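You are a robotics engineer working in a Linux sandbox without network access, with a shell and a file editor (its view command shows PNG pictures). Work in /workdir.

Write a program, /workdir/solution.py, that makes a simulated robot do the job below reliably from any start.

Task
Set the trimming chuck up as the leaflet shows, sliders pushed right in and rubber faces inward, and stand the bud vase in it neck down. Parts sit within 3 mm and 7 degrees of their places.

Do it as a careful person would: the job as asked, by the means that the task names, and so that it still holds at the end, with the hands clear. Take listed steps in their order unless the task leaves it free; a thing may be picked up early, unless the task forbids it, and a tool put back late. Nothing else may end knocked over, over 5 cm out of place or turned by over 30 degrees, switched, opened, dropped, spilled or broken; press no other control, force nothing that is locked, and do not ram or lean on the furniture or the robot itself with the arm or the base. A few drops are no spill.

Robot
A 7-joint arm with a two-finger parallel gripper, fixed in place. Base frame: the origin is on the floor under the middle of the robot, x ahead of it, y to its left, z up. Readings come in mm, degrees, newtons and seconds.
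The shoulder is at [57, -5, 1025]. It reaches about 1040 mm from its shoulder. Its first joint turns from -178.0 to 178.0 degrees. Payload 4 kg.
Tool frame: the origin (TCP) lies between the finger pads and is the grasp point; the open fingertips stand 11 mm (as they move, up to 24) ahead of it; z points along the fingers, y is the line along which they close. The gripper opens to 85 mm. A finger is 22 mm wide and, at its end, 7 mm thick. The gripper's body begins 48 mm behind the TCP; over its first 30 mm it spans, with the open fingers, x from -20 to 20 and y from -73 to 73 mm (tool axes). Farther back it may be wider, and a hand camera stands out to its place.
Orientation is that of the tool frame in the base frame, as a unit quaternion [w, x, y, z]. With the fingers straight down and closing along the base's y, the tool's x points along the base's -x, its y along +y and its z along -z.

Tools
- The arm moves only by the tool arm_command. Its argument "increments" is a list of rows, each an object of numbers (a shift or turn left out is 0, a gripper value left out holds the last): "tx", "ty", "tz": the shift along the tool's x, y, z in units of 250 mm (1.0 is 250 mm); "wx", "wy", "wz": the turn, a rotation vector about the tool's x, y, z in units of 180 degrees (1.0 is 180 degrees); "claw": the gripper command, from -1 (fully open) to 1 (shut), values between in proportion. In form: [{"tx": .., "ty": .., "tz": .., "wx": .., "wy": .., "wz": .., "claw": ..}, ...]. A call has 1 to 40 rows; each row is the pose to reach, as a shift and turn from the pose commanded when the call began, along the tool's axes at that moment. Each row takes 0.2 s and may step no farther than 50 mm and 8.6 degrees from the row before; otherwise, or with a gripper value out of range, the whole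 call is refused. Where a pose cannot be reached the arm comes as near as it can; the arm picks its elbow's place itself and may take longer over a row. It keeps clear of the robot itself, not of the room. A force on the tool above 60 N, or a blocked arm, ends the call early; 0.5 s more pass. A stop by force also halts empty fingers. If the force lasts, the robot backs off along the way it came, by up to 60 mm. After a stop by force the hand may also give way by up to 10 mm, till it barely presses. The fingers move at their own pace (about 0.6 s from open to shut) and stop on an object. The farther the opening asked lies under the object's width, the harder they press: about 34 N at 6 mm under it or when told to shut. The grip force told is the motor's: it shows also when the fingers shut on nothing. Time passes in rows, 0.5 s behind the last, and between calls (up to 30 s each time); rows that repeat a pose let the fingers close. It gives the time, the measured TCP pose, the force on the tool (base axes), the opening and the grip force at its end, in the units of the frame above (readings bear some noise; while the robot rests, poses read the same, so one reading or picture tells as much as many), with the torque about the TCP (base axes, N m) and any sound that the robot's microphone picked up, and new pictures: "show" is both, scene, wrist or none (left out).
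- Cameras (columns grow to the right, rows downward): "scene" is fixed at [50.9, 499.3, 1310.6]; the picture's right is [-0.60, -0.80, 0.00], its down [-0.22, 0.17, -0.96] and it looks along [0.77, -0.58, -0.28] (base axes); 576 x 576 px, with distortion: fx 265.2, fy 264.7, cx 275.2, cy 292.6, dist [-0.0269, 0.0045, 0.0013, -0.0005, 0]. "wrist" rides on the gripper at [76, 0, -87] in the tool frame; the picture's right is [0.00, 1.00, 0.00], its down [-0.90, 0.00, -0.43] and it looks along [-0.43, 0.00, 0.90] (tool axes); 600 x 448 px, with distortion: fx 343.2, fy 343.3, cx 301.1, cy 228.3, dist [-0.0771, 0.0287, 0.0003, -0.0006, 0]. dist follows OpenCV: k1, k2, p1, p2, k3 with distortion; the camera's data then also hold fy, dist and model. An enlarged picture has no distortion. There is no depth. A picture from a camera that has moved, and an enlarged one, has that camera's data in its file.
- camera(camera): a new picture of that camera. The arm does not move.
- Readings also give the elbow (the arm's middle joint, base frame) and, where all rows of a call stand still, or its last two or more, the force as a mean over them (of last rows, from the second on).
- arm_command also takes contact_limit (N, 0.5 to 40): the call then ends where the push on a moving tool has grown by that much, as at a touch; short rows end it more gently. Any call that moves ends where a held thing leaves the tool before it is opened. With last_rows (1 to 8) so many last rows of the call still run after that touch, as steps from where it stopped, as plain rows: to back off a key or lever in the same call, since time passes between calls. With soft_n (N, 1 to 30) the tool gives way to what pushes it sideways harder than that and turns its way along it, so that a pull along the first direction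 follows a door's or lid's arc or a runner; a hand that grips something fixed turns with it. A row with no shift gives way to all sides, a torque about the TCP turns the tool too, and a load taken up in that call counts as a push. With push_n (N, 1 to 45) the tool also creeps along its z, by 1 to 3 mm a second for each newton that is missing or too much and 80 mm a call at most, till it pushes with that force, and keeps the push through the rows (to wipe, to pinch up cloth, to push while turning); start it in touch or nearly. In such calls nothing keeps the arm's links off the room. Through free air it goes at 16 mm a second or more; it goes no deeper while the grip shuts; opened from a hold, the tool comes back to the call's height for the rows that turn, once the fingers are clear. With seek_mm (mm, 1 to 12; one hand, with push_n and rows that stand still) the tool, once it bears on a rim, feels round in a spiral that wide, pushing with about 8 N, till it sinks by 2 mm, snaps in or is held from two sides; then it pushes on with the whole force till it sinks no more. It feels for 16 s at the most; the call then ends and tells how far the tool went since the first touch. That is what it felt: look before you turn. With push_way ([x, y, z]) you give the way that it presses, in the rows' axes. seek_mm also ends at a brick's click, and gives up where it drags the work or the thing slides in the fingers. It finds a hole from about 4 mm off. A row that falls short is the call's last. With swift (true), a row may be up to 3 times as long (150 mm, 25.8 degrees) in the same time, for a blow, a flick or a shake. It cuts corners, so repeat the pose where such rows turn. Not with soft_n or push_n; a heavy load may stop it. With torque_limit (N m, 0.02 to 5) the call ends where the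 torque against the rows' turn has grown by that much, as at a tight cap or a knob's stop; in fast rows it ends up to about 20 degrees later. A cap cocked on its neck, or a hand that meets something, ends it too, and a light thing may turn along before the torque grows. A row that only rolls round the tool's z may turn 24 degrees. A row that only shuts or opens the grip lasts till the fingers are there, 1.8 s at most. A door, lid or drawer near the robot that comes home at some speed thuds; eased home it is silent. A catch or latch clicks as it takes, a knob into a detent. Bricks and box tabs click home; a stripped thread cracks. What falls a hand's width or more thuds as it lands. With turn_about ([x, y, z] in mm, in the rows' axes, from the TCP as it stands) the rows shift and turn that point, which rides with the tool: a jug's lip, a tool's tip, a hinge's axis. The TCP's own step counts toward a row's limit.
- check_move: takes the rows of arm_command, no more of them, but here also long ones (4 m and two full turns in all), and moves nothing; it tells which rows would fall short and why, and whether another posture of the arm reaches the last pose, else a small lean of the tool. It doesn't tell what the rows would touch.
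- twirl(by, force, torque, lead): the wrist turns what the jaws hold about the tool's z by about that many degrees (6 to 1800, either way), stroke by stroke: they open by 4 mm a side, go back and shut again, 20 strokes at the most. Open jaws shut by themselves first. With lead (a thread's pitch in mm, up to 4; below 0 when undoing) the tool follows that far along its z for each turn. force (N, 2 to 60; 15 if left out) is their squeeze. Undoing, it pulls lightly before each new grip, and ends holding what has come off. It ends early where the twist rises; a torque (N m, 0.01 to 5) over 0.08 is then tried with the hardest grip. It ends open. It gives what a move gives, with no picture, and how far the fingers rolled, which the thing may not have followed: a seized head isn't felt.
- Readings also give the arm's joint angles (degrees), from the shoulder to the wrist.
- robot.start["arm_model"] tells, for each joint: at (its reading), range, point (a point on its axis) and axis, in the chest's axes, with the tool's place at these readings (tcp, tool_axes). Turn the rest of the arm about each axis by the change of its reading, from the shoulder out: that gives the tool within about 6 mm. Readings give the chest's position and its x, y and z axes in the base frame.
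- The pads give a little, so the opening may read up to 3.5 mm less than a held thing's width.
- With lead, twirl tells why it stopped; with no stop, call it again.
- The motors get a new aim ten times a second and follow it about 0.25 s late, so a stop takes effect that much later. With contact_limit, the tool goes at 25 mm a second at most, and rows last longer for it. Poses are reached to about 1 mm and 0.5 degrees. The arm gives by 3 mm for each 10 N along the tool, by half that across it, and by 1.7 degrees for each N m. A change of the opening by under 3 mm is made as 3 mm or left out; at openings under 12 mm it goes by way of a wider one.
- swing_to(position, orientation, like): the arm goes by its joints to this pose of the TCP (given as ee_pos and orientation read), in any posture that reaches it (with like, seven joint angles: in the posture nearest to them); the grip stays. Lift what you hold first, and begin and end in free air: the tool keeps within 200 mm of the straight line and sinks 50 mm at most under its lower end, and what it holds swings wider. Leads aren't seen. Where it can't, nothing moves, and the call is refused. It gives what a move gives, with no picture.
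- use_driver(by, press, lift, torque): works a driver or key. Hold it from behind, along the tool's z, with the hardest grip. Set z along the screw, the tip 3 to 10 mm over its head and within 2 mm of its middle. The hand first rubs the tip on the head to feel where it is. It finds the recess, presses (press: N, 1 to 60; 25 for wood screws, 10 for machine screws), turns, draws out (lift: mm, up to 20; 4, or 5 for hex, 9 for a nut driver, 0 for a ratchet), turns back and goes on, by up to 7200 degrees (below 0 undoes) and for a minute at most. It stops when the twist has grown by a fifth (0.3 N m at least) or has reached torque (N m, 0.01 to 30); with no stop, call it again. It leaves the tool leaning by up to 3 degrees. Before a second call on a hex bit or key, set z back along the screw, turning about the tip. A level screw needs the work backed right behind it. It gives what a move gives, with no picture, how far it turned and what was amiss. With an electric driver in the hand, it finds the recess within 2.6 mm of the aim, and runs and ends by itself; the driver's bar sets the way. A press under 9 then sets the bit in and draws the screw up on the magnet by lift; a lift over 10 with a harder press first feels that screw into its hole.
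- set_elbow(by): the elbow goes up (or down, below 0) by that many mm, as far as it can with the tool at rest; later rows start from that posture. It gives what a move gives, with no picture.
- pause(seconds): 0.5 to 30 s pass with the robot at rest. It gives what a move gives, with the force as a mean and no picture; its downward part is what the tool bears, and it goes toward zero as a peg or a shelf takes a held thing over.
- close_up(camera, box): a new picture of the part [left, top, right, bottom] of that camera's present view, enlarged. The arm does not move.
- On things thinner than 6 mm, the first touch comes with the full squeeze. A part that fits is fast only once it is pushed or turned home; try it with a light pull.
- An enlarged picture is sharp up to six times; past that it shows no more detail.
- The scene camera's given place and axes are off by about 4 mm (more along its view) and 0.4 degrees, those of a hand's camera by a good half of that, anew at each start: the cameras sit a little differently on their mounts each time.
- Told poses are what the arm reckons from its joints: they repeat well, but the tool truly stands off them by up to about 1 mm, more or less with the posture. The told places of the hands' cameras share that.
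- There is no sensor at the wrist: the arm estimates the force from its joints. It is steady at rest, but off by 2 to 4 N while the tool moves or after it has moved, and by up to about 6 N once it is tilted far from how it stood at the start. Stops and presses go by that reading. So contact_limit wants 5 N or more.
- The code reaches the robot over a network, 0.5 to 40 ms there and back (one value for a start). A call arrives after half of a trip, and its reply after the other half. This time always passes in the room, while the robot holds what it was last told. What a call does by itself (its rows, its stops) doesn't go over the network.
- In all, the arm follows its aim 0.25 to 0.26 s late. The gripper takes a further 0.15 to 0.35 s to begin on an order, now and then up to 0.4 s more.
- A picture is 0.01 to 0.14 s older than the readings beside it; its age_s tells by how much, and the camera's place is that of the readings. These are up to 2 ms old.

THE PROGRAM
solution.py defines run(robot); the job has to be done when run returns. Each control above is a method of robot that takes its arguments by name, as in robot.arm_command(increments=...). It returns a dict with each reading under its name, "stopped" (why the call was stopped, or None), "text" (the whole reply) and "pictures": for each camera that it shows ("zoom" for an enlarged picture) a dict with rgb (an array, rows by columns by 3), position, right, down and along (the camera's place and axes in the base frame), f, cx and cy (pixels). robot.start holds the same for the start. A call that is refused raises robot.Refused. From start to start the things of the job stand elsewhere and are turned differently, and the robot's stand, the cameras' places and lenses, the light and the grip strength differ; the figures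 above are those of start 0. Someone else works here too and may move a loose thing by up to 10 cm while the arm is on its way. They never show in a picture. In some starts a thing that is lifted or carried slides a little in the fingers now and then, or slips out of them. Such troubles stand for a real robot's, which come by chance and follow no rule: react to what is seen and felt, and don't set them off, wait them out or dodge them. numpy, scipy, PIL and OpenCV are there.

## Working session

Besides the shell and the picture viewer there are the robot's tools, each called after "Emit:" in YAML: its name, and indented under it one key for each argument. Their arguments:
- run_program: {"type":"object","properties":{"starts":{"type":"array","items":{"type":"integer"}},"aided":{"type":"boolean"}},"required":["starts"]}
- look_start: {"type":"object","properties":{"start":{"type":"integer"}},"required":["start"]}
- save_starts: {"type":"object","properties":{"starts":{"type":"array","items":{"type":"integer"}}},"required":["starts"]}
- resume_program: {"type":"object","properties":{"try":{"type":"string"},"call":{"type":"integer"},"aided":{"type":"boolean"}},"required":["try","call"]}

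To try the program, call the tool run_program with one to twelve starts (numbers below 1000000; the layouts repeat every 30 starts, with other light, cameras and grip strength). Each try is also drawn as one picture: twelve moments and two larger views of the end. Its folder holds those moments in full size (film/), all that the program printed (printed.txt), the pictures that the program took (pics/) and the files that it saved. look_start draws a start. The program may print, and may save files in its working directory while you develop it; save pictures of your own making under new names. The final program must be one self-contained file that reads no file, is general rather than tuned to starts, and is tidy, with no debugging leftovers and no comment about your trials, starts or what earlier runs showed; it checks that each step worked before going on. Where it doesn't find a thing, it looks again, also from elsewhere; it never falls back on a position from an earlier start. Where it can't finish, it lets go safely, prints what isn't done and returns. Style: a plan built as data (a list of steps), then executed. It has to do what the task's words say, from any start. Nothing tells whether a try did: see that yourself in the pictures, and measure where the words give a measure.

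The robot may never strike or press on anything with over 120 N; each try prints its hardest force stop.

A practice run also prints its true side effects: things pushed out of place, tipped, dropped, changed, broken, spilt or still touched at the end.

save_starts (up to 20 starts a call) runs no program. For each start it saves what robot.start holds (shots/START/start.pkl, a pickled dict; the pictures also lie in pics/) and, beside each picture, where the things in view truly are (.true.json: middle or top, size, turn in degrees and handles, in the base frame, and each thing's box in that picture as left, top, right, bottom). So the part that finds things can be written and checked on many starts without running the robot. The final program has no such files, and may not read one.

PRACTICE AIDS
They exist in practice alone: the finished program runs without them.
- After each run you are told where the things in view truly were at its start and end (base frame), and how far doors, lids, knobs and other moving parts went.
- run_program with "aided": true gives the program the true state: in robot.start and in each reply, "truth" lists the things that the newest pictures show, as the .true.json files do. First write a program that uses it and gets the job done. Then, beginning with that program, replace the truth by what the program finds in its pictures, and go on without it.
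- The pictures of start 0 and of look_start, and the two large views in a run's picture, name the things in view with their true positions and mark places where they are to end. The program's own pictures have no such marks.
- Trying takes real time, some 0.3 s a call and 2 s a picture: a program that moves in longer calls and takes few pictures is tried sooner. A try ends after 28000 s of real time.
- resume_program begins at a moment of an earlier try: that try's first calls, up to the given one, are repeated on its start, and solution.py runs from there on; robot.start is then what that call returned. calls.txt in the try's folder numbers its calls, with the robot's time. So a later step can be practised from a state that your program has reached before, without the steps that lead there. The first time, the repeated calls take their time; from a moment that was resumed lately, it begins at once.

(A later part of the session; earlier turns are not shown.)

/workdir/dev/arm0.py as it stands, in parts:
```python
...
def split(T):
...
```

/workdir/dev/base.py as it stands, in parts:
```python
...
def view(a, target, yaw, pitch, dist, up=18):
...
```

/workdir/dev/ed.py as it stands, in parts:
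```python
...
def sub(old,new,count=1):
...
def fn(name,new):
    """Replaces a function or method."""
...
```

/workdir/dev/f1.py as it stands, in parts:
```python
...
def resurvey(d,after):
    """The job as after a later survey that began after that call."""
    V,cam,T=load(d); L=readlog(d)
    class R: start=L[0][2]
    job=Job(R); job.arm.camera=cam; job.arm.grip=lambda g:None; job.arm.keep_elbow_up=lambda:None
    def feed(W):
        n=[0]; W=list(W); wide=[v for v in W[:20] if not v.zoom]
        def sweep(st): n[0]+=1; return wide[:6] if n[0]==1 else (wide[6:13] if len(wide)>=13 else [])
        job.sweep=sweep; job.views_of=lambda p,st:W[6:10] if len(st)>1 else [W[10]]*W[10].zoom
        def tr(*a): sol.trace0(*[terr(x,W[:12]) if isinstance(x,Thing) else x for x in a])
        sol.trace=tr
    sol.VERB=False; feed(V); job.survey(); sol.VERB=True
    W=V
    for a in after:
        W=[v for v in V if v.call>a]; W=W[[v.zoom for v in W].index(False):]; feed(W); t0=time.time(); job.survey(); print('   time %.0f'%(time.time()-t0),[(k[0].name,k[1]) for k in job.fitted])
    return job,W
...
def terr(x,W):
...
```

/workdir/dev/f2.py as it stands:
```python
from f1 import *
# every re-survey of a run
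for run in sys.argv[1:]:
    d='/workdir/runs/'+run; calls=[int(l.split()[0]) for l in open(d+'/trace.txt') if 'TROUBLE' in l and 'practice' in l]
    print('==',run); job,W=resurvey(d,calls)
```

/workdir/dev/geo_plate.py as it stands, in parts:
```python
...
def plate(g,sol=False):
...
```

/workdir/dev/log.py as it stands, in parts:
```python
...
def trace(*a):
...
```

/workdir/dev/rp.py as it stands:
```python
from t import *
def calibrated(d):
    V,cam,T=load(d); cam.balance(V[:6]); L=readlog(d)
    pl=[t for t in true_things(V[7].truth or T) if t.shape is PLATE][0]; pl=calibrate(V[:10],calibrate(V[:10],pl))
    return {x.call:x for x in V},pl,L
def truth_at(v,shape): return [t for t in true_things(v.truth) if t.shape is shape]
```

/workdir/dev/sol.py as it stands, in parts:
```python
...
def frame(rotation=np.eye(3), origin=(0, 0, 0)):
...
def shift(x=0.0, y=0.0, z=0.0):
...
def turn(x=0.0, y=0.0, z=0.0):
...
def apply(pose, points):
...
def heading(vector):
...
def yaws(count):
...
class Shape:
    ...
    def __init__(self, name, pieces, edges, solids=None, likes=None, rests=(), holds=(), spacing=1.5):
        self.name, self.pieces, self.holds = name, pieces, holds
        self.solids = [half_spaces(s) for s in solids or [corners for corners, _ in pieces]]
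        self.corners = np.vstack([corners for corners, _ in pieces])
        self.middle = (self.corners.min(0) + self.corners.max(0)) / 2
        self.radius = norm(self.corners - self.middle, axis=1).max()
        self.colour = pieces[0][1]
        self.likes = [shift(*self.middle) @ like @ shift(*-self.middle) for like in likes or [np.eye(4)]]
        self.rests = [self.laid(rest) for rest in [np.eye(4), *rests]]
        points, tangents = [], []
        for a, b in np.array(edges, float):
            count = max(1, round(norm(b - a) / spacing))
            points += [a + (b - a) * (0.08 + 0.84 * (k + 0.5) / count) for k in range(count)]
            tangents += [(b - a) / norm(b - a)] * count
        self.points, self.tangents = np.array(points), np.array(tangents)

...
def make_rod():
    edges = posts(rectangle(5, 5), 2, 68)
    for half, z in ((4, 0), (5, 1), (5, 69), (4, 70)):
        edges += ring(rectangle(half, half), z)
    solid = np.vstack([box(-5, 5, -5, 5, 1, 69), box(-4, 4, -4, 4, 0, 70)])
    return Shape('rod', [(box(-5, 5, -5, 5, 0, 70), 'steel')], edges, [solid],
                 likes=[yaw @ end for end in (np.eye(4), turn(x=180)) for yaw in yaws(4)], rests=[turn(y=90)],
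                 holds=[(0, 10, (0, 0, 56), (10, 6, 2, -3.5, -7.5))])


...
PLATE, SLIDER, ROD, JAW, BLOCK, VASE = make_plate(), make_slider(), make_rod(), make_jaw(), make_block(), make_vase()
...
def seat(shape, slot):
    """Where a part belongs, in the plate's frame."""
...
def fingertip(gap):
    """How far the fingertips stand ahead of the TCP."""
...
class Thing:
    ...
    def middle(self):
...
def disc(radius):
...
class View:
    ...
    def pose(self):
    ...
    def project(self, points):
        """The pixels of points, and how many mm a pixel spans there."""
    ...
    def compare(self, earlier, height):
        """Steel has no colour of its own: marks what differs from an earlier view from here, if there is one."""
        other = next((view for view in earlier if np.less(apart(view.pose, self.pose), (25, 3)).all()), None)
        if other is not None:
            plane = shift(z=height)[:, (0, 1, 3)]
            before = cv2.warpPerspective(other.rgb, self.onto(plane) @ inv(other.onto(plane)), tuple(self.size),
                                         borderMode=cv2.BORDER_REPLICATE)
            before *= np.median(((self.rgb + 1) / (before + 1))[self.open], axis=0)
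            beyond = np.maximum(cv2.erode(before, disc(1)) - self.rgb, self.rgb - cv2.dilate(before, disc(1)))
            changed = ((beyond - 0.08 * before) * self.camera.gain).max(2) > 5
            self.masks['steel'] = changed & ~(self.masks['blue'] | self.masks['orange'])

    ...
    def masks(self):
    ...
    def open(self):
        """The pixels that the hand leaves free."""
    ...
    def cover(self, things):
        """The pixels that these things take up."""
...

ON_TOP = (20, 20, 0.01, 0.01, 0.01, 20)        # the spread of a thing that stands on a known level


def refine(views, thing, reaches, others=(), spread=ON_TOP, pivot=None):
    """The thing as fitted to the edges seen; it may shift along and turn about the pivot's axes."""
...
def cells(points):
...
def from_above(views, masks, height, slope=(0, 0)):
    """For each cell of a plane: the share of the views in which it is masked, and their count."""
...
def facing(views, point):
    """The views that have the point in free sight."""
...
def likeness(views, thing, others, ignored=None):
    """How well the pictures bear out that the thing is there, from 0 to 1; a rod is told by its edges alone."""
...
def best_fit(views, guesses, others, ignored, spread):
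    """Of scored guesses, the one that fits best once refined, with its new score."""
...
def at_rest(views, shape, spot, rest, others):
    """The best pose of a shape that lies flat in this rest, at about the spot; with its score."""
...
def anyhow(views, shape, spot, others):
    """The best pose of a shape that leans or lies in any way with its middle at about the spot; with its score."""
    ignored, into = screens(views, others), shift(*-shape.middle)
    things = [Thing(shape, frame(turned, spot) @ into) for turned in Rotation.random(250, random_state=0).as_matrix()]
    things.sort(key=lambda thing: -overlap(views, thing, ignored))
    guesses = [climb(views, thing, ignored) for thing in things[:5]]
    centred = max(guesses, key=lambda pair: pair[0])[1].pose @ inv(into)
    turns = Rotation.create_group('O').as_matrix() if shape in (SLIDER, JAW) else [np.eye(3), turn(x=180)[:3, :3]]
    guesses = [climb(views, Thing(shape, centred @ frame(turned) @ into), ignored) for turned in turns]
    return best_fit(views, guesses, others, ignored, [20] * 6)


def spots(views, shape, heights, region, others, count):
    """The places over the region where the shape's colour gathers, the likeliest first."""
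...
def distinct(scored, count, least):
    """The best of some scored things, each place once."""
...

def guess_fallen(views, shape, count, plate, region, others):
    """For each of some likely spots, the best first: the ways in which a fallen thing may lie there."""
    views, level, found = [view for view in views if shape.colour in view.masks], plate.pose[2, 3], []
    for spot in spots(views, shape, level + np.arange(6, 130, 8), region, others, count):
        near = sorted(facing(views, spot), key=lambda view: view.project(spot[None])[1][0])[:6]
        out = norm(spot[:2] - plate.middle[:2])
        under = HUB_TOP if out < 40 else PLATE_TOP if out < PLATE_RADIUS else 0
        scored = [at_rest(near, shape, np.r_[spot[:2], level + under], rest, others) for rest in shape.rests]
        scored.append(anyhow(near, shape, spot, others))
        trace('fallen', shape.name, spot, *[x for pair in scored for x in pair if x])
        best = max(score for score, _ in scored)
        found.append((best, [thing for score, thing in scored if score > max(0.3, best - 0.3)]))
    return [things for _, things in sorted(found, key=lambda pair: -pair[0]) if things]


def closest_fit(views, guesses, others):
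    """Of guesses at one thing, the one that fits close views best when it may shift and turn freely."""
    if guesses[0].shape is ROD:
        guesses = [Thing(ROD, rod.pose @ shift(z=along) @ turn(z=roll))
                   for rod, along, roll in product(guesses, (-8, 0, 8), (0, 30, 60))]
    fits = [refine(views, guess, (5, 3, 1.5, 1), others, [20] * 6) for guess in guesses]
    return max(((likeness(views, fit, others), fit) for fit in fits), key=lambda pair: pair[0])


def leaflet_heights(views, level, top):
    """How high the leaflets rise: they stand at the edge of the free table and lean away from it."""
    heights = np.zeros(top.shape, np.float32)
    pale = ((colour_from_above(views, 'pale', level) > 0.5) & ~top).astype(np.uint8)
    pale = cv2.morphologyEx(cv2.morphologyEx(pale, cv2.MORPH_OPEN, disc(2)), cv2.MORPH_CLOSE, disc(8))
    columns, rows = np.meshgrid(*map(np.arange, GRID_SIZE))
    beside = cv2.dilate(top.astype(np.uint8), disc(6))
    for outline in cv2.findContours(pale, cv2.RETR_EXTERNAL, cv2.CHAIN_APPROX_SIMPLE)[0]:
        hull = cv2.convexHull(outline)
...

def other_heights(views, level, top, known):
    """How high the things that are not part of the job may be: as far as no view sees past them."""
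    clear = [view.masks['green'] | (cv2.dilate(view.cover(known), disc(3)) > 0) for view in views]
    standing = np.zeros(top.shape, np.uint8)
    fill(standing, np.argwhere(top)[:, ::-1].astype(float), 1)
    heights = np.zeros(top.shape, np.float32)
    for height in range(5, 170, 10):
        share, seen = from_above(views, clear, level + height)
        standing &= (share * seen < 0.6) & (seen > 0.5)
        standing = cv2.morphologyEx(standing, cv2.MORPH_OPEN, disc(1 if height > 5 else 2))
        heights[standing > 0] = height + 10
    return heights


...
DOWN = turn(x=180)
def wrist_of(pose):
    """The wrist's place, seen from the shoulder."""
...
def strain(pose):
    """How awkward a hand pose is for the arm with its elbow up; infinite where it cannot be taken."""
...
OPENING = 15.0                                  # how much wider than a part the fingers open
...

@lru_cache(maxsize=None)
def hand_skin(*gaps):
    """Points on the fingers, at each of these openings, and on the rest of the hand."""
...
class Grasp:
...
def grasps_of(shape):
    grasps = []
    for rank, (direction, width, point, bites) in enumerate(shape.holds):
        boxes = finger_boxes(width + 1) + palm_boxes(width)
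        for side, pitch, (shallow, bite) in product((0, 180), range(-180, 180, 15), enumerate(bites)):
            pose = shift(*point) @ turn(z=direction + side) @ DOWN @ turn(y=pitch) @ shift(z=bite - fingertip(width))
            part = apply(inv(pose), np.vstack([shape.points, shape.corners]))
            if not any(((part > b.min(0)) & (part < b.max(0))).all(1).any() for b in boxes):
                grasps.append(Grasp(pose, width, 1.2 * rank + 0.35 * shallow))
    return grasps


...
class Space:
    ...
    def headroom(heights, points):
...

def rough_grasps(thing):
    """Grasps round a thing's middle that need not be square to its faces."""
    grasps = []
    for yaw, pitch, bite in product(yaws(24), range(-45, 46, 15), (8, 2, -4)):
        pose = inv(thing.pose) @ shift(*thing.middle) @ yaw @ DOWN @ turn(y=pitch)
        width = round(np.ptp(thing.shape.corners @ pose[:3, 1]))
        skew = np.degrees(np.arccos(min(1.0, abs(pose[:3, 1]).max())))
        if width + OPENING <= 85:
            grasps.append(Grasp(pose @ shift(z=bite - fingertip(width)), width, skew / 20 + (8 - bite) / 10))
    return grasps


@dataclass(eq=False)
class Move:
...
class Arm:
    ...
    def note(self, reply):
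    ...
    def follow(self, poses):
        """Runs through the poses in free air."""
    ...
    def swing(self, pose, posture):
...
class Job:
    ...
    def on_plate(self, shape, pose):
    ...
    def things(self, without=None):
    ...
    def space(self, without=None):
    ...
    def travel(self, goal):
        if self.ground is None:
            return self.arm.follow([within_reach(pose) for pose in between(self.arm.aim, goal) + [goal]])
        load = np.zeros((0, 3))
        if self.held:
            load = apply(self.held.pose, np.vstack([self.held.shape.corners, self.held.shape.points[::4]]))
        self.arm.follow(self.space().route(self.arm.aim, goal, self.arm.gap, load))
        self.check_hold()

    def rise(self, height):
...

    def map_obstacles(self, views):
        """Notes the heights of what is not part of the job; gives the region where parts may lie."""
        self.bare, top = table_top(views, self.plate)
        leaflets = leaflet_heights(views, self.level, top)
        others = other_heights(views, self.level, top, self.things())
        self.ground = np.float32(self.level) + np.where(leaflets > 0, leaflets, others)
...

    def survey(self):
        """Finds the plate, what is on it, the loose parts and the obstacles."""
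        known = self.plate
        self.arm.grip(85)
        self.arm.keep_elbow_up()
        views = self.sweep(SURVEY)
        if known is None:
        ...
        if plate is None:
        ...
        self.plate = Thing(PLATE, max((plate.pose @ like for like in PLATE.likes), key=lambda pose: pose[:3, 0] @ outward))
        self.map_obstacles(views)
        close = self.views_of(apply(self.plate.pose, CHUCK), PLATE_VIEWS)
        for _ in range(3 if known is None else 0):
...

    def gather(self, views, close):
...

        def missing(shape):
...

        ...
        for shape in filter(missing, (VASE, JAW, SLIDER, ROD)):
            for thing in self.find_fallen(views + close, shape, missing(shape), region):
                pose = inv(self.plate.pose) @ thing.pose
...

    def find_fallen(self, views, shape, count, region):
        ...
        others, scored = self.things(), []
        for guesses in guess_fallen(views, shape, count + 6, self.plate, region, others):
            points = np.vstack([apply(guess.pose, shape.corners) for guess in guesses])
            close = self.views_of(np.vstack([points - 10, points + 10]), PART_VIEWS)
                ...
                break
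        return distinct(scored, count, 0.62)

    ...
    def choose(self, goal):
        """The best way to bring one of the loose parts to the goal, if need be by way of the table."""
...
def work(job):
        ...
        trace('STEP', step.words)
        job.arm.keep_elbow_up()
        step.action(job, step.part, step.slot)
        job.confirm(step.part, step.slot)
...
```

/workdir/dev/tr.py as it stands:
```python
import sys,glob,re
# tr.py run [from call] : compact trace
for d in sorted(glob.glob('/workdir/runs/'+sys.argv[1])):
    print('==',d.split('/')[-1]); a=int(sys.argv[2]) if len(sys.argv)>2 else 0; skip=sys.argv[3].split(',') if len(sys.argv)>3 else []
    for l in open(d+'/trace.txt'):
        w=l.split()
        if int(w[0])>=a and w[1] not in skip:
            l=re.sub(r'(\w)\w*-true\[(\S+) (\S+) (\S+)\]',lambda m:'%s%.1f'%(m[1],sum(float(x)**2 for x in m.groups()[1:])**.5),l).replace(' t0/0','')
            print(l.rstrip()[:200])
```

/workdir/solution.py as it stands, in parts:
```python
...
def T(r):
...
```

```bash
cd /workdir/dev; python3 - <<'E'
from ed import *
fn('keep_elbow_up','''
    def keep_elbow_up(self, in_the_open):
        """The elbow drifts sideways as the hand turns; with the upper arm upright only a swing mends that."""
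        _, lift, swivel, *rest = self.joints
        if abs(swivel) > 25 and abs(lift) < 15 and in_the_open:
            self.swing(self.aim, [float(heading(wrist_of(self.aim))), lift, 0, *rest])
        elif abs(swivel) > 25:
            self.note(self.robot.set_elbow(by=200))
''')
sub("        self.arm.keep_elbow_up()\n","")
sub("        job.arm.keep_elbow_up()\n","")
sub('''            load = apply(self.held.pose, np.vstack([self.held.shape.corners, self.held.shape.points[::4]]))
        self.arm.follow(''','''            load = apply(self.held.pose, np.vstack([self.held.shape.corners, self.held.shape.points[::4]]))
        else:
            self.arm.keep_elbow_up(self.arm.aim[2, 3] > self.level + 200)
        self.arm.follow(''')
fn('guess_fallen','''
def guess_fallen(views, shape, count, plate, region, others):
    """For each of some likely spots, the best first: how a fallen thing may lie there, and how freely."""
    views, level, found = [view for view in views if shape.colour in view.masks], plate.pose[2, 3], []
    low, high = (spots(views, shape, level + np.arange(*band, 8), region, others, count) for band in ((6, 54), (54, 130)))
    for spot in low + high[:2]:
        near = sorted(facing(views, spot), key=lambda view: view.project(spot[None])[1][0])[:6]
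        out = norm(spot[:2] - plate.middle[:2])
        under = HUB_TOP if out < 40 else PLATE_TOP if out < PLATE_RADIUS else 0
        scored = [(*at_rest(near, shape, np.r_[spot[:2], level + under], rest, others), ON_TOP) for rest in shape.rests]
        scored.append((*anyhow(near, shape, spot, others), ANYHOW))
        trace('fallen', shape.name, spot, *[x for pair in scored for x in pair[:2] if x])
        best = max(score for score, _, _ in scored)
        found.append((best, [(thing, spread) for score, thing, spread in scored if score > max(0.3, best - 0.3)]))
    return [guesses for _, guesses in sorted(found, key=lambda pair: -pair[0]) if guesses]
''')
fn('closest_fit','''
def closest_fit(views, guesses, others):
    """Of guesses at one thing, the one that fits close views best; to lie flat is likelier than to lean."""
    scored = []
    for guess, spread in guesses:
        starts = [np.eye(4)]
        if guess.shape is ROD:
            starts = ([turn(z=roll) for roll in (0, 30, 60)] if abs(guess.pose[2, 2]) > 0.95 else
                      [shift(z=along) @ face_up(guess) for along in (-16, -8, 0, 8, 16)])
        for start in starts:
            fit = refine(views, Thing(guess.shape, guess.pose @ start), (5, 3, 1.5, 1), others, spread)
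            if fit.shape is ROD and abs(fit.pose[2, 2]) < 0.95:
                fit = Thing(ROD, fit.pose @ face_up(fit))
            score = (likeness(views, fit, others) + likeness(views, fit, [])) / 2
            scored.append((score - 0.05 * (spread is ANYHOW), fit))
    return max(scored, key=lambda pair: pair[0])
''')
sub('''def closest_fit(''','''def face_up(rod):
    """The roll that turns a side of a lying rod upward; its sides mirror the table, so pictures hardly tell."""
    return turn(z=heading(rod.pose[2, :2]))


def closest_fit(''')
sub("ON_TOP = (20, 20, 0.01, 0.01, 0.01, 20)        # the spread of a thing that stands on a known level","ON_TOP = (20, 20, 0.01, 0.01, 0.01, 20)        # the spread of a thing that stands on a known level\nANYHOW = (20,) * 6")
sub("return best_fit(views, guesses, others, ignored, [20] * 6)","return best_fit(views, guesses, others, ignored, ANYHOW)")
sub("points = np.vstack([apply(guess.pose, shape.corners) for guess in guesses])","points = np.vstack([apply(guess.pose, shape.corners) for guess, _ in guesses])")
sub("count + 6, self.plate","count + 4, self.plate")
sub("return distinct(scored, count, 0.62)","return distinct(scored, count, 0.66 if shape is ROD else 0.58)")
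sub('''            if not any(((part > b.min(0)) & (part < b.max(0))).all(1).any() for b in boxes):
''','''            pinched = shape is not ROD or (abs(axis := apply(inv(pose), ROD_AXIS))[:, 0] < 9.5) @ (axis[:, 2] < fingertip(width) - 1.5)
            if pinched and not any(((part > b.min(0)) & (part < b.max(0))).all(1).any() for b in boxes):
''')
sub('''            pinched = shape is not ROD or (abs(axis := apply(inv(pose), ROD_AXIS))[:, 0] < 9.5) @ (axis[:, 2] < fingertip(width) - 1.5)
            if pinched and not any(''','''            core = apply(inv(pose), shape.core)
            pinched = ((abs(core[:, 0]) < 10) & (core[:, 2] < fingertip(width) - 1)).any()
            if pinched and not any(''')
sub('''        self.colour = pieces[0][1]
''','''        self.core = np.array(list(product(*np.linspace(self.corners.min(0) + 5, self.corners.max(0) - 5, 61).T[:, ::1])))
        self.colour = pieces[0][1]
''')
sub('''        self.core = np.array(list(product(*np.linspace(self.corners.min(0) + 5, self.corners.max(0) - 5, 61).T[:, ::1])))
''','')
sub('''            core = apply(inv(pose), shape.core)
            pinched = ((abs(core[:, 0]) < 10) & (core[:, 2] < fingertip(width) - 1)).any()
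''','''            across, ahead = abs(pose[2, 2]), abs(pose[2, 0])
            pinched = shape is not ROD or bite * ahead + 11 * across > 1.5      # a pad's corner passes the rod's axis
''')
sub('''            across, ahead = abs(pose[2, 2]), abs(pose[2, 0])
            pinched = shape is not ROD or bite * ahead + 11 * across > 1.5      # a pad's corner passes the rod's axis
''','''            pinched = shape is not ROD or bite * abs(pose[2, 0]) + 11 * abs(pose[2, 2]) > 1.5     # past the rod's axis
''')
sub("holds=[(0, 10, (0, 0, 56), (10, 6, 2, -3.5, -7.5))])","holds=[(0, 10, (0, 0, height), (10, 6, 2, -0.5, -3.5, -7.5)) for height in (56, 40)])")
E
python3 - <<'E'
import re
s=open('/workdir/dev/f1.py').read()
s=s.replace("job.arm.keep_elbow_up=lambda:None","job.arm.keep_elbow_up=lambda *a:None")
s=s.replace("job.sweep=sweep; job.views_of=lambda p,st:W[6:10] if len(st)>1 else [W[10]]*W[10].zoom",
"""def views_of(p,st):
            if len(st)==4: return W[6:10]
            if len(st)==1: return [W[10]]*W[10].zoom
            end=min([c for c in STEPS if c>W[9].call]+[1e9]); m=p.mean(0)[None]
            Z=[v for v in W[10:] if v.zoom and v.call<=end and (abs(v.project(m)[0][0]/v.size-.5)<.22).all()]
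            return sorted(Z,key=lambda v:norm(v.project(m)[0][0]/v.size-.5))[:3]
        job.sweep=sweep; job.views_of=views_of""")
s=s.replace("    def feed(W):","    STEPS=[int(l.split()[0]) for l in open(d+'/trace.txt') if ' survey ' in l]\n    def feed(W):")
s=s.replace("    W=V\n","""    W=V; c=[int(l.split()[0]) for l in open(d+'/trace.txt') if 'STEP stand a rod' in l][0]
    job.earlier=[v for v in V if v.call>c][:10]
""")
s=s.replace("sol.VERB=False; feed(V); job.survey()","sol.VERB=False; feed(V); job.survey()")
open('/workdir/dev/f1.py','w').write(s)
E
python3 f2.py 021_start19 021_start0 2>&1 | grep -v 'inspect\| rods' | cut -c1-200
```

```text
== 021_start19
    fallen rod [482.5 -215.0 745.9] 0.60 r30.0 t0/90 0.86 r0.8 t90/90 0.77 r2.9 t87/90
    fallen rod [412.5 -240.0 785.9] 0.48 r36.2 t0/0 0.48 r48.4 t90/0 0.46 r24.7 t158/0
    fallen rod [402.5 -282.5 745.9] 0.04 r68.9 t0/0 0.21 r58.2 t90/0 0.12 r83.7 t157/0
    fallen rod [485.0 -202.5 793.9] 0.63 r32.7 t0/90 0.55 r6.4 t90/90 0.64 r40.7 t76/90
    fallen rod [415.0 -235.0 793.9] 0.48 r36.2 t0/0 0.46 r48.6 t90/0 0.53 r40.7 t4/0
    closer 3 0.94 r0.7 t90/90
    survey 739.94 p1.2 t0/0 b1.1 t0/0 s1.2 t0/0 s1.2 t0/0 s1.4 t0/0 r1.1 t0/0 r0.4 t0/0 j1.1 t0/0 j0.9 t0/0 j1.3 t0/0 v1.2 t0/0 r0.7 t90/90
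   time 8 [('slider', 0), ('slider', 1), ('slider', 2)]
    fallen rod [545.0 -5.0 769.9] 0.17 r16.7 t0/0 0.14 r39.8 t90/0 0.26 r45.3 t73/0
    fallen rod [420.0 -225.0 761.9] 0.39 r62.9 t0/90 0.60 r59.8 t93/90
    fallen rod [430.0 -192.5 761.9] 0.41 r63.5 t0/90 0.10 r72.2 t90/90 0.29 r56.0 t115/90
    fallen rod [607.5 -12.5 769.9] 0.21 r26.1 t0/0 0.21 r42.5 t90/0 0.32 r41.5 t123/0
    fallen rod [485.0 -215.0 745.9] 0.45 r30.0 t0/90 0.84 r0.5 t90/90 0.59 r5.8 t84/90
    fallen rod [455.0 -130.0 745.9] 0.22 r89.6 t0/90 0.10 r67.6 t90/90 0.20 r85.1 t11/90
    fallen rod [427.5 -210.0 793.9] 0.41 r63.3 t0/90 0.20 r70.7 t90/90 0.29 r70.8 t157/90
    fallen rod [540.0 -10.0 793.9] 0.77 r0.3 t0/0 0.15 r40.3 t90/0 0.16 r39.5 t131/0
    closer 3 0.96 r0.6 t90/90
    closer 0 0.72 r0.3 t0/0
    closer 3 0.51 r65.1 t0/90
    closer 3 0.53 r64.9 t0/90
    closer 3 0.53 r64.9 t0/90
    closer 3 0.27 r46.4 t137/0
    survey 739.95 p1.0 t0/0 b0.4 t0/0 r0.3 t0/0 s0.6 t0/0 s1.0 t0/0 s1.1 t0/0 j0.9 t0/0 j0.8 t0/0 j1.2 t0/0 v1.4 t0/0 r0.6 t90/90 r0.3 t0/0
   time 15 [('rod', 0), ('slider', 0), ('slider', 1), ('slider', 2)]
== 021_start0
    fallen rod [652.5 -85.0 747.1] 0.37 r43.6 t0/90 0.56 r3.7 t90/90 0.37 r27.8 t13/90
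    fallen rod [602.5 -152.5 755.1] 0.29 r18.9 t0/0 0.42 r49.0 t90/0 0.42 r33.5 t22/0
    fallen rod [590.0 -155.0 811.1] 0.41 r23.9 t0/0 0.45 r49.3 t90/0 0.45 r38.0 t148/0
    fallen rod [647.5 -87.5 795.1] 0.41 r37.1 t0/90 0.44 r5.4 t90/90 0.39 r29.9 t152/90
    closer 3 0.84 r1.5 t90/90
    survey 741.12 p1.9 t0/0 b1.1 t0/0 s2.0 t0/0 s1.7 t0/0 s2.0 t0/0 r1.1 t0/0 r1.4 t0/0 j1.5 t0/0 j2.1 t0/0 j1.8 t0/0 v1.9 t0/0 r1.5 t90/90
   time 10 [('slider', 0), ('slider', 1), ('slider', 2)]
    fallen rod [590.0 -115.0 755.1] 0.24 r80.7 t0/90 1.00 r68.4 t90/90 0.24 r75.4 t109/90
    fallen rod [595.0 -147.5 763.1] 0.41 r100.7 t0/90 1.00 r82.9 t90/90 0.70 r88.1 t94/90
    fallen rod [642.5 50.0 779.1] 0.72 r1.4 t0/0 0.34 r33.5 t90/0 0.29 r39.4 t57/0
    fallen rod [652.5 -82.5 755.1] 0.33 r43.8 t0/90 0.62 r4.9 t90/90 0.39 r27.7 t168/90
    fallen rod [767.5 92.5 771.1] 0.10 r66.6 t0/0 0.24 r55.8 t90/0 0.29 r73.1 t108/0
    fallen rod [682.5 -117.5 755.1] 0.45 r31.9 t0/90 0.71 r5.0 t90/90 0.55 r14.1 t120/90
    fallen rod [587.5 -130.0 795.1] 0.37 r92.8 t0/90 0.30 r98.5 t66/90
    fallen rod [582.5 -97.5 795.1] 0.33 r88.5 t0/90 0.79 r71.9 t90/90 0.29 r89.1 t112/90
    closer 3 0.25 r70.9 t90/90
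    closer 3 0.16 r52.5 t90/90
    closer 3 0.38 r75.7 t90/90
    closer 3 0.86 r1.8 t0/0
    closer 3 0.88 r1.8 t90/90
    survey 741.12 p1.9 t0/0 b1.2 t0/0 r1.3 t0/0 s2.0 t0/0 s1.7 t0/0 s2.0 t0/0 j1.4 t0/0 j1.9 t0/0 j1.8 t0/0 v1.9 t0/0 r1.8 t90/90 r1.8 t0/0
   time 14 [('rod', 0), ('slider', 0), ('slider', 1), ('slider', 2)]
```

```bash
cd /workdir/dev; cat > f5.py <<'E'
from f1 import *
# plan after the nth practice drop
for a in sys.argv[1:]:
    run,n=a.split(':'); d='/workdir/runs/'+run; calls=[int(l.split()[0]) for l in open(d+'/trace.txt') if 'TROUBLE' in l and 'practice' in l]
    tr=sol.trace0; sol.trace0=lambda *a:None
    job,W=resurvey(d,calls[:int(n)]); sol.trace0=tr
    job.loose=[t for t in job.loose if t.shape is not ROD or not t.upright]; print([terr(t,W[:12]) for t in job.loose if t.shape is ROD])
    for slot in range(3):
        if (ROD,slot) not in job.fitted:
            t0=time.time()
            try: m=job.choose(job.on_plate(ROD,seat(ROD,slot))); print(slot,m.direct,(m.thing.pose@m.grasp.pose)[:3,2],m.grasp.cost,m.park and m.park.pose[2,2],'%.1f s'%(time.time()-t0))
            except Trouble as e: print(slot,e)
E
python3 f5.py 021_start0:2 021_start19:2 2>&1 | cut -c1-200 & python3 f5.py 021_start16:2 021_start22:2 > /tmp/b.txt 2>&1; wait; cut -c1-200 /tmp/b.txt
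```

```text
   time 10 [('slider', 0), ('slider', 1), ('slider', 2)]
   time 14 [('rod', 0), ('slider', 0), ('slider', 1), ('slider', 2)]
['r1.8 t90/90']
    way out 4.82 70 1.89
1 False [ 0.43  0.25 -0.87] 1.8887127886942667 None 5.7 s
    way out 4.82 70 1.89
2 False [ 0.43  0.25 -0.87] 1.8887127886942667 None 7.2 s
   time 9 [('slider', 0), ('slider', 1), ('slider', 2)]
   time 15 [('rod', 0), ('slider', 0), ('slider', 1), ('slider', 2)]
['r0.6 t90/90']
    choose [481.9 -212.4 744.9] cost 2.45 2.50 width 10 lean 60.00 None
1 True [ 0.03  0.5  -0.87] 1.4 None 0.6 s
    choose [481.9 -212.4 744.9] cost 2.45 1.96 width 10 lean 60.00 None
2 True [ 0.03  0.5  -0.87] 1.4 None 0.5 s
   time 13 [('slider', 0), ('slider', 1), ('slider', 2)]
   time 13 [('rod', 0), ('slider', 0), ('slider', 1), ('slider', 2)]
[]
1 no loose rod is in sight
2 no loose rod is in sight
   time 11 [('slider', 0), ('slider', 1), ('slider', 2)]
   time 27 [('rod', 0), ('slider', 0), ('slider', 1), ('slider', 2)]
[]
1 no loose rod is in sight
2 no loose rod is in sight
```

```bash
cd /workdir/dev; python3 f2.py 021_start16 021_start22 2>&1 | grep -v 'inspect\| rods\|fallen' | cut -c1-200; python3 tr.py 021_start22 150 inspect,plate,ref,hold,lowered,confirm,rods,survey,fallen,STEP | head -60; python3 show.py 021_start0 0.62 3 211 213 215 340
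```

```text
== 021_start16
    closer 3 0.65 r43.8 t90/0
    closer 0 0.75 r1.1 t0/0
    closer 0 0.75 r1.1 t0/0
    closer 3 0.64 r43.4 t90/0
    survey 740.31 p1.9 t0/0 b2.0 t0/0 s2.0 t0/0 s1.9 t0/0 s1.7 t0/0 r2.0 t0/0 r2.0 t0/0 j1.7 t0/0 j1.0 t0/0 j0.7 t0/0 v1.6 t0/0 r1.1 t0/0
   time 11 [('slider', 0), ('slider', 1), ('slider', 2)]
    closer 3 0.88 r1.1 t0/0
    closer 3 0.78 r1.5 t0/0
    survey 740.31 p1.7 t0/0 b2.2 t0/0 r1.4 t0/0 s1.9 t1/0 s1.8 t0/0 s1.8 t0/0 j1.7 t0/0 j1.0 t0/0 j0.9 t0/0 v1.8 t0/0 r1.1 t0/0 r1.5 t0/0
   time 12 [('rod', 0), ('slider', 0), ('slider', 1), ('slider', 2)]
== 021_start22
    closer 3 0.89 r1.0 t0/0
    survey 739.87 p0.6 t0/0 b0.7 t0/0 s0.7 t0/0 s0.7 t0/0 s1.3 t0/0 r0.7 t0/0 r0.8 t0/0 j1.6 t0/0 j1.6 t0/0 j0.9 t0/0 v1.0 t0/0 r1.0 t0/0
   time 8 [('slider', 0), ('slider', 1), ('slider', 2)]
    closer 3 0.93 r1.0 t0/0
    closer 3 0.42 r65.9 t66/0
    closer 3 0.22 r75.3 t124/0
    closer 3 0.24 r56.5 t0/0
    closer 3 0.23 r32.6 t31/0
    closer 3 0.34 r93.9 t90/0
    closer 3 0.93 r1.0 t0/0
    closer 3 0.42 r65.9 t66/0
    closer 3 0.22 r75.3 t124/0
    closer 3 0.24 r56.5 t0/0
    closer 3 0.23 r32.6 t31/0
    closer 3 0.34 r93.9 t90/0
    survey 739.86 p0.6 t0/0 b0.8 t0/0 r1.0 t0/0 s0.6 t0/0 s0.3 t0/0 s0.9 t0/0 j1.5 t0/0 j1.7 t0/0 j1.2 t0/0 v0.7 t0/0 r1.0 t0/0
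   time 22 [('rod', 0), ('slider', 0), ('slider', 1), ('slider', 2)]
== 021_start22
151 gripped 10.00 [0.2 -0.6 0.2]
161 choose [451.4 -23.5 780.7] cost 0.00 0.00 width 10 lean 0.00 None
164 look 0.95 r1.2
167 gripped 10.00 [0.5 -0.6 -0.0]
172 TROUBLE practice drop of a rod
202 closer 3 0.86 r1.5
208 closer 3 0.37 r91.9 t10/0
214 closer 3 0.56 r77.1 t17/0
220 closer 3 0.28 r40.9 t88/0
226 closer 3 0.23 r122.3 t28/0
248 closer 3 0.90 r1.3
254 closer 3 0.30 r87.4 t5/0
260 closer 3 0.52 r74.0 t18/0
266 closer 3 0.27 r45.1 t80/0
272 closer 3 0.22 r115.4 t25/0
273 choose [516.8 104.5 799.8] cost 0.00 0.00 width 10 lean 0.00 None
276 look 1.00 r1.2
279 gripped 10.00 [-0.3 0.1 -0.1]
289 TROUBLE no loose rod is in sight
320 closer 3 0.82 r73.8 t66/0
321 TROUBLE no rod can be reached
353 closer 3 0.59 r81.6 t17/0
359 closer 3 0.62 r91.9 t81/0
365 closer 3 0.33 r13.4 t9/0
371 closer 3 0.45 r42.7 t55/0
372 TROUBLE a pose is out of reach
404 closer 3 0.57 r73.8 t14/0
410 closer 3 0.79 r97.8 t85/0
411 TROUBLE no rod can be reached
443 closer 3 0.72 r94.2 t54/0
449 closer 3 0.58 r73.0 t17/0
455 closer 3 0.30 r20.1
461 closer 3 0.51 r43.3 t40/0
467 closer 3 0.71 r83.6 t88/0
468 TROUBLE no rod can be reached
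500 closer 3 0.55 r73.4 t18/0
506 closer 3 0.33 r63.4 t4/0
512 closer 3 0.31 r14.5 t10/0
518 closer 3 0.22 r61.7 t84/0
519 TROUBLE a pose is out of reach
551 closer 3 0.50 r73.7 t18/0
557 closer 3 0.29 r13.5 t6/0
563 closer 3 0.44 r52.8 t23/0
569 closer 3 0.20 r51.7 t89/0
575 closer 3 0.66 r84.0 t86/0
576 TROUBLE no rod can be reached
608 closer 3 0.49 r55.1 t81/0
614 closer 3 0.31 r10.9
620 closer 3 0.54 r73.8 t15/0
626 closer 3 0.30 r69.8 t34/0
632 closer 3 0.74 r74.0 t89/0
638 closer 3 0.46 r44.3 t27/0
639 TROUBLE no rod can be reached
671 closer 3 0.94 r1.3
672 choose [512.9 -4.9 775.7] cost 0.00 0.00 width 10 lean 0.00 None
675 look 0.99 r1.3
678 gripped 10.00 [0.2 0.5 0.0]
688 choose [549.5 415.7 753.7] cost 0.30 1.10 width 22 lean 0.00 None
691 look 0.97 j1.4
```

View /workdir/pics/a.png

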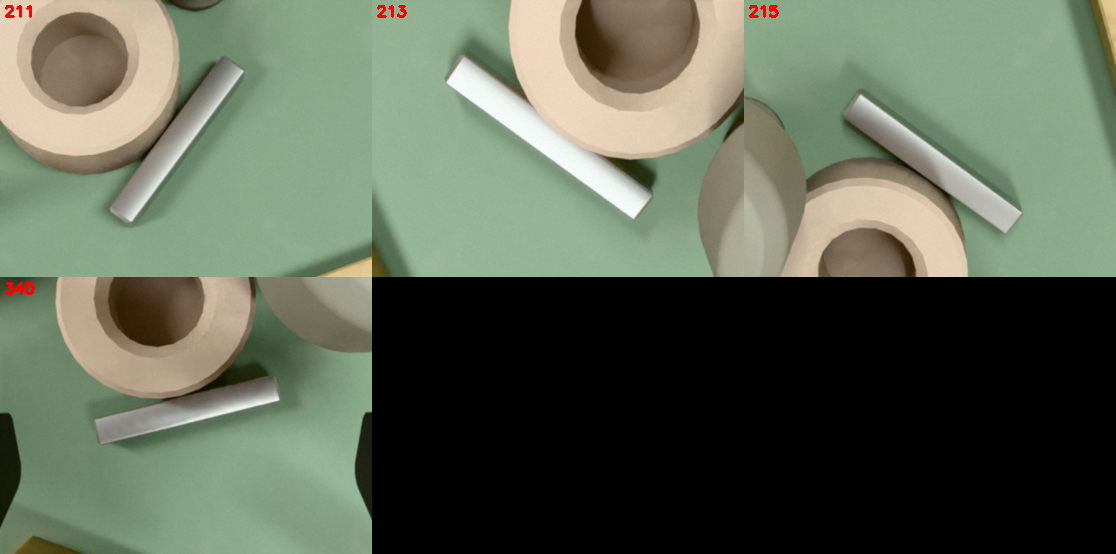

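```bash
cd /workdir/dev; python3 - <<'E'
from ed import *
sub('''            pinched = shape is not ROD or bite * abs(pose[2, 0]) + 11 * abs(pose[2, 2]) > 1.5     # past the rod's axis
            if pinched and not any(''','''            if pinches(shape, pose, width) and not any(''')
sub('''@lru_cache(maxsize=None)
def grasps_of(shape):''','''def pinches(shape, pose, width):
    """Whether the pads cover enough of a part, with the TCP at this pose in the part's frame."""
    pad = apply(pose, np.mgrid[-10.5:11, 0:1, -37.5:0].reshape(3, -1).T + (0, 0, fingertip(width)))
    return ((pad > shape.corners.min(0)) & (pad < shape.corners.max(0))).all(1).sum() > 50


@lru_cache(maxsize=None)
def grasps_of(shape):''')
sub("for height in (56, 40)])","for height in (56, 40, 72)])")
fn('rough_grasps','''
def rough_grasps(thing):
    """Grasps round a thing's middle that need not be square to its faces."""
    grasps, level_axis = [], thing.pose[:3, abs(thing.pose[2, :3]).argmin()]
    for yaw, pitch, bite in product(yaws(24), range(-45, 46, 15), (8, 2, -1, -4)):
        pose = inv(thing.pose) @ shift(*thing.middle) @ turn(z=heading(level_axis)) @ yaw @ DOWN @ turn(y=pitch)
        width = round(np.ptp(thing.shape.corners @ pose[:3, 1]))
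        skew = np.degrees(np.arccos(min(1.0, abs(pose[:3, 1]).max())))
        pose = pose @ shift(z=bite - fingertip(width))
        if width + OPENING <= 85 and pinches(thing.shape, pose, width):
            grasps.append(Grasp(pose, width, skew / 20 + (8 - bite) / 10))
    return grasps
''')
E
python3 - <<'E'
from t import *
print([len(grasps_of(s)) for s in (SLIDER,ROD,JAW,VASE)])
E
python3 f5.py 021_start0:2 2>&1 | cut -c1-200;  python3 f2.py 021_start22 2>&1 | grep 'fallen' | cut -c1-200 | sed -n 6,14p; python3 f3.py 021_start22 2 0 1 3 | tail -1
```

```text
[234, 656, 288, 126]
   time 9 [('slider', 0), ('slider', 1), ('slider', 2)]
   time 15 [('rod', 0), ('slider', 0), ('slider', 1), ('slider', 2)]
['r1.8 t90/90']
1 no rod can be reached
2 no rod can be reached
    fallen rod [457.5 -42.5 761.9] 0.47 r70.6 t0/0 0.59 r74.2 t78/0
    fallen rod [465.0 -72.5 753.9] 0.50 r86.4 t0/0 0.34 r83.8 t127/0
    fallen rod [517.5 105.0 769.9] 0.72 r1.3 t0/0 0.48 r41.8 t90/0 0.41 r43.4 t106/0
    fallen rod [642.5 147.5 761.9] 0.11 r51.0 t0/0 0.24 r76.4 t90/0 0.30 r82.2 t51/0
    fallen rod [467.5 -75.0 793.9] 0.38 r68.9 t0/0 0.31 r89.9 t90/0 0.38 r85.9 t99/0
    fallen rod [465.0 -52.5 809.9] 0.41 r54.7 t0/0 0.42 r72.7 t101/0
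    fallen rod [527.5 17.5 745.9] 0.23 r28.8 t0/0 0.29 r39.4 t90/0 0.38 r34.7 t49/0
    fallen rod [457.5 -42.5 761.9] 0.47 r70.6 t0/0 0.59 r74.2 t78/0
    fallen rod [465.0 -72.5 753.9] 0.50 r86.4 t0/0 0.34 r83.8 t127/0
{((517.0, 104.0, 801.0), 0), ((513.0, -6.0, 775.0), 0), ((623.0, 203.0, 803.0), 0)}
```

View /workdir/pics/a.png

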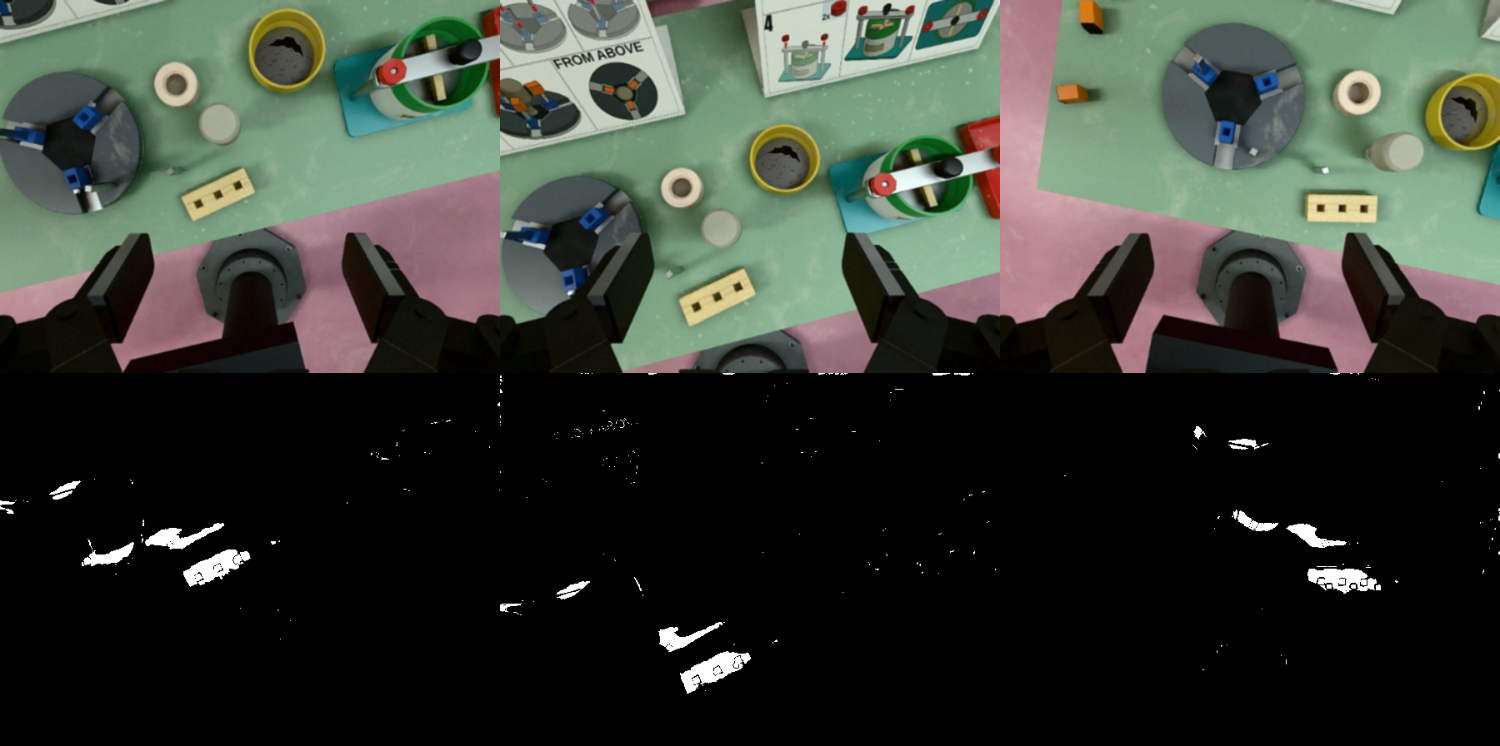

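```bash
cd /workdir/dev; python3 - <<'E'
from ed import *
sub("changed & ~(self.masks['blue'] | self.masks['orange'])","changed & ~(self.masks['blue'] | self.masks['orange'] | self.masks['wood'])")
sub("for spot in low + high[:2]:","for spot in low + high:")
sub("count + 4, self.plate","count + 3, self.plate")
E
python3 f2.py 021_start22 021_start16 2>&1 | grep 'closer\|time' | cut -c1-200 > /tmp/b.txt &
python3 - <<'E'
from f1 import *
d='/workdir/runs/021_start0'; sol.trace0=lambda *a:None
job,W=resurvey(d,[137,173][:0]+[int(l.split()[0]) for l in open(d+'/trace.txt') if 'practice' in l])
rod=[t for t in job.loose if t.shape is ROD and not t.upright][0]; sp=job.space(rod)
c=cells(rod.middle).round().astype(int); w=np.s_[c[1]-40:c[1]+40,c[0]-40:c[0]+40]
ims=[]
for h in (job.ground,sp.tight):
    im=cv2.applyColorMap(np.clip((h[w]-job.level)*2,0,255).astype(np.uint8),cv2.COLORMAP_JET); im=cv2.resize(im,None,fx=6,fy=6,interpolation=0)
    P=(cells(apply(rod.pose,ROD.corners))-c+40.5)*6; cv2.polylines(im,[cv2.convexHull(P.astype(np.int32))],True,(255,255,255))
    u=((cells(np.array([704.,-72]))-c+40.5)*6).astype(int); cv2.circle(im,tuple(u.tolist()),int(33/2.5*6),(255,255,255)); ims.append(im[::-1])
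cv2.imwrite('/workdir/pics/a.png',np.hstack(ims))
E
wait; cat /tmp/b.txt
```

```text
   time 9 [('slider', 0), ('slider', 1), ('slider', 2)]
   time 16 [('rod', 0), ('slider', 0), ('slider', 1), ('slider', 2)]
    closer 3 0.89 r1.0 t0/0
   time 8 [('slider', 0), ('slider', 1), ('slider', 2)]
    closer 2 0.99 r1.4 t0/0
    closer 3 0.93 r1.0 t0/0
   time 14 [('rod', 0), ('slider', 0), ('slider', 1), ('slider', 2)]
    closer 0 0.75 r1.1 t0/0
    closer 0 0.75 r1.1 t0/0
    closer 3 0.43 r36.3 t0/0
   time 11 [('slider', 0), ('slider', 1), ('slider', 2)]
    closer 3 0.88 r1.1 t0/0
    closer 3 0.88 r1.1 t0/0
    closer 3 0.79 r1.5 t0/0
   time 12 [('rod', 0), ('slider', 0), ('slider', 1), ('slider', 2)]
```

View /workdir/pics/a.png

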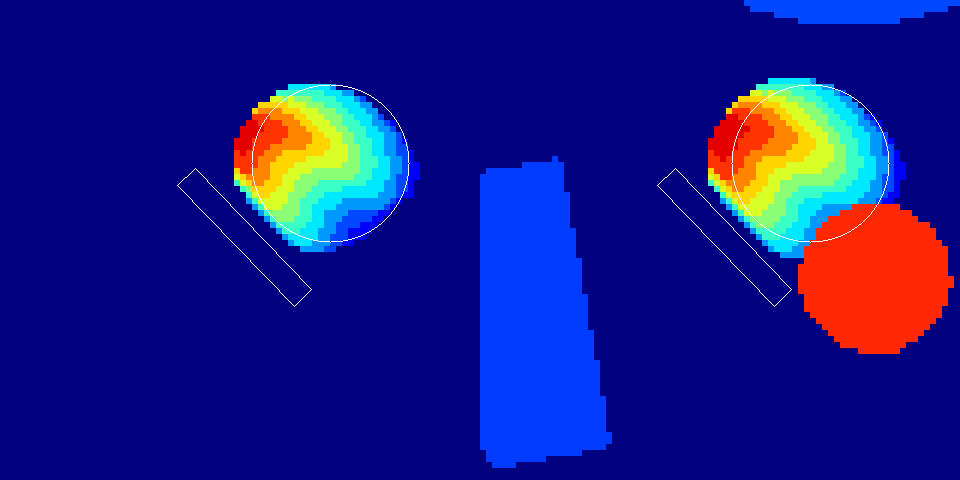

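```bash
cd /workdir/dev; python3 - <<'E'
from ed import *
sub("def other_heights(views, level, top, known):","def other_heights(views, close, level, top, known):")
sub('''(cv2.dilate(view.cover(known), disc(3)) > 0) for view in views]
''','''(cv2.dilate(view.cover(known), disc(3)) > 0) for view in views]
    clear += [view.masks['green'] for view in close]
''')
sub("share, seen = from_above(views, clear, level + height)","share, seen = from_above([*views, *close], clear, level + height)")
sub("def map_obstacles(self, views):","def map_obstacles(self, views, close=()):")
sub("other_heights(views, self.level, top, self.things())","other_heights(views, close, self.level, top, self.things())")
sub('''        self.map_obstacles(views)
        trace('survey',''','''        self.map_obstacles(views, close)
        trace('survey',''')
sub("for thing in self.find_fallen(views + close, shape, missing(shape), region):","for thing in self.find_fallen(views, close, shape, missing(shape), region):")
fn('find_fallen','''
    def find_fallen(self, views, close, shape, count, region):
        """Up to count parts that have come to lie in any way; the views taken to check them are added to close."""
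        others, scored = self.things(), []
        for guesses in guess_fallen(views + close[:len(PLATE_VIEWS)], shape, count + 3, self.plate, region, others):
            points = np.vstack([apply(guess.pose, shape.corners) for guess, _ in guesses])
            near = self.views_of(np.vstack([points - 25, points + 25]), PART_VIEWS)
            close += near
            score, thing = closest_fit(near or views, guesses, others)
            trace('closer', len(near), score, thing)
            if all(norm(thing.middle - other.middle) > 9 for other in others if other.shape is shape):
                scored.append((score, thing))
            if len(distinct(scored, count, 0.78)) == count:
                break
        return distinct(scored, count, 0.66 if shape is ROD else 0.58)
''')
E
python3 f5.py 021_start0:2 2>&1 | cut -c1-200; python3 build.py rod:1:0.3 rod:3:0.7
```

```text
   time 7 [('slider', 0), ('slider', 1), ('slider', 2)]
   time 16 [('rod', 0), ('slider', 0), ('slider', 1), ('slider', 2)]
['r1.8 t90/90']
1 no rod can be reached
2 no rod can be reached
1684 lines
```

```bash
cd /workdir/dev; python3 - <<'E'
from f1 import *
d='/workdir/runs/021_start0'; sol.trace0=lambda *a:None
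job,W=resurvey(d,[int(l.split()[0]) for l in open(d+'/trace.txt') if 'practice' in l])
rod=[t for t in job.loose if t.shape is ROD and not t.upright][0]; sp=job.space(rod)
c=cells(rod.middle).round().astype(int); w=np.s_[c[1]-40:c[1]+40,c[0]-40:c[0]+40]
R=[]
for g in grasps_of(ROD):
    for like in ROD.likes:
        h=rod.pose@like@g.pose
        if h[2,2]>-.3 or abs(h[2,1])>.5: continue
        f,p=(apply(h,x) for x in hand_skin(10,25)); R.append((sp.headroom(sp.tight,f),sp.headroom(sp.fair,p),strain(h),g.cost,h))
R.sort(key=lambda r:-min(r[0],r[1]))
for r in R[:8]: print(np.round(r[:4],1),r[4][:3,2].round(2),r[4][:3,3].round())
ims=[]
for h in (job.ground,sp.tight):
    im=cv2.applyColorMap(np.clip((h[w]-job.level)*2,0,255).astype(np.uint8),cv2.COLORMAP_JET); im=cv2.resize(im,None,fx=5,fy=5,interpolation=0)
    P=(cells(apply(rod.pose,ROD.corners))-c+40.5)*5; cv2.polylines(im,[cv2.convexHull(P.astype(np.int32))],True,(255,255,255))
    u=((cells(np.array([704.,-72]))-c+40.5)*5).astype(int); cv2.circle(im,tuple(u.tolist()),int(33/2.5*5),(255,255,255)); ims.append(im[::-1])
cv2.imwrite('/workdir/pics/a.png',np.hstack(ims))
E
```

```text
   time 8 [('slider', 0), ('slider', 1), ('slider', 2)]
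   time 16 [('rod', 0), ('slider', 0), ('slider', 1), ('slider', 2)]
[-59.3   9.4   inf   2.4] [ 0.49 -0.51 -0.71] [636. -69. 756.]
[-59.3  -3.5   inf   2.4] [ 0.49 -0.51 -0.71] [636. -69. 756.]
[-59.3   9.4   inf   2.4] [ 0.49 -0.51 -0.71] [636. -69. 756.]
[-59.3  -3.5   inf   2.4] [ 0.49 -0.51 -0.71] [636. -69. 756.]
[-61.7  12.3   inf   2.8] [ 0.49 -0.51 -0.71] [634. -67. 759.]
[-61.7  -0.7   inf   2.8] [ 0.49 -0.51 -0.71] [634. -67. 759.]
[-61.7  12.3   inf   2.8] [ 0.49 -0.51 -0.71] [634. -67. 759.]
[-61.7  -0.7   inf   2.8] [ 0.49 -0.51 -0.71] [634. -67. 759.]
```

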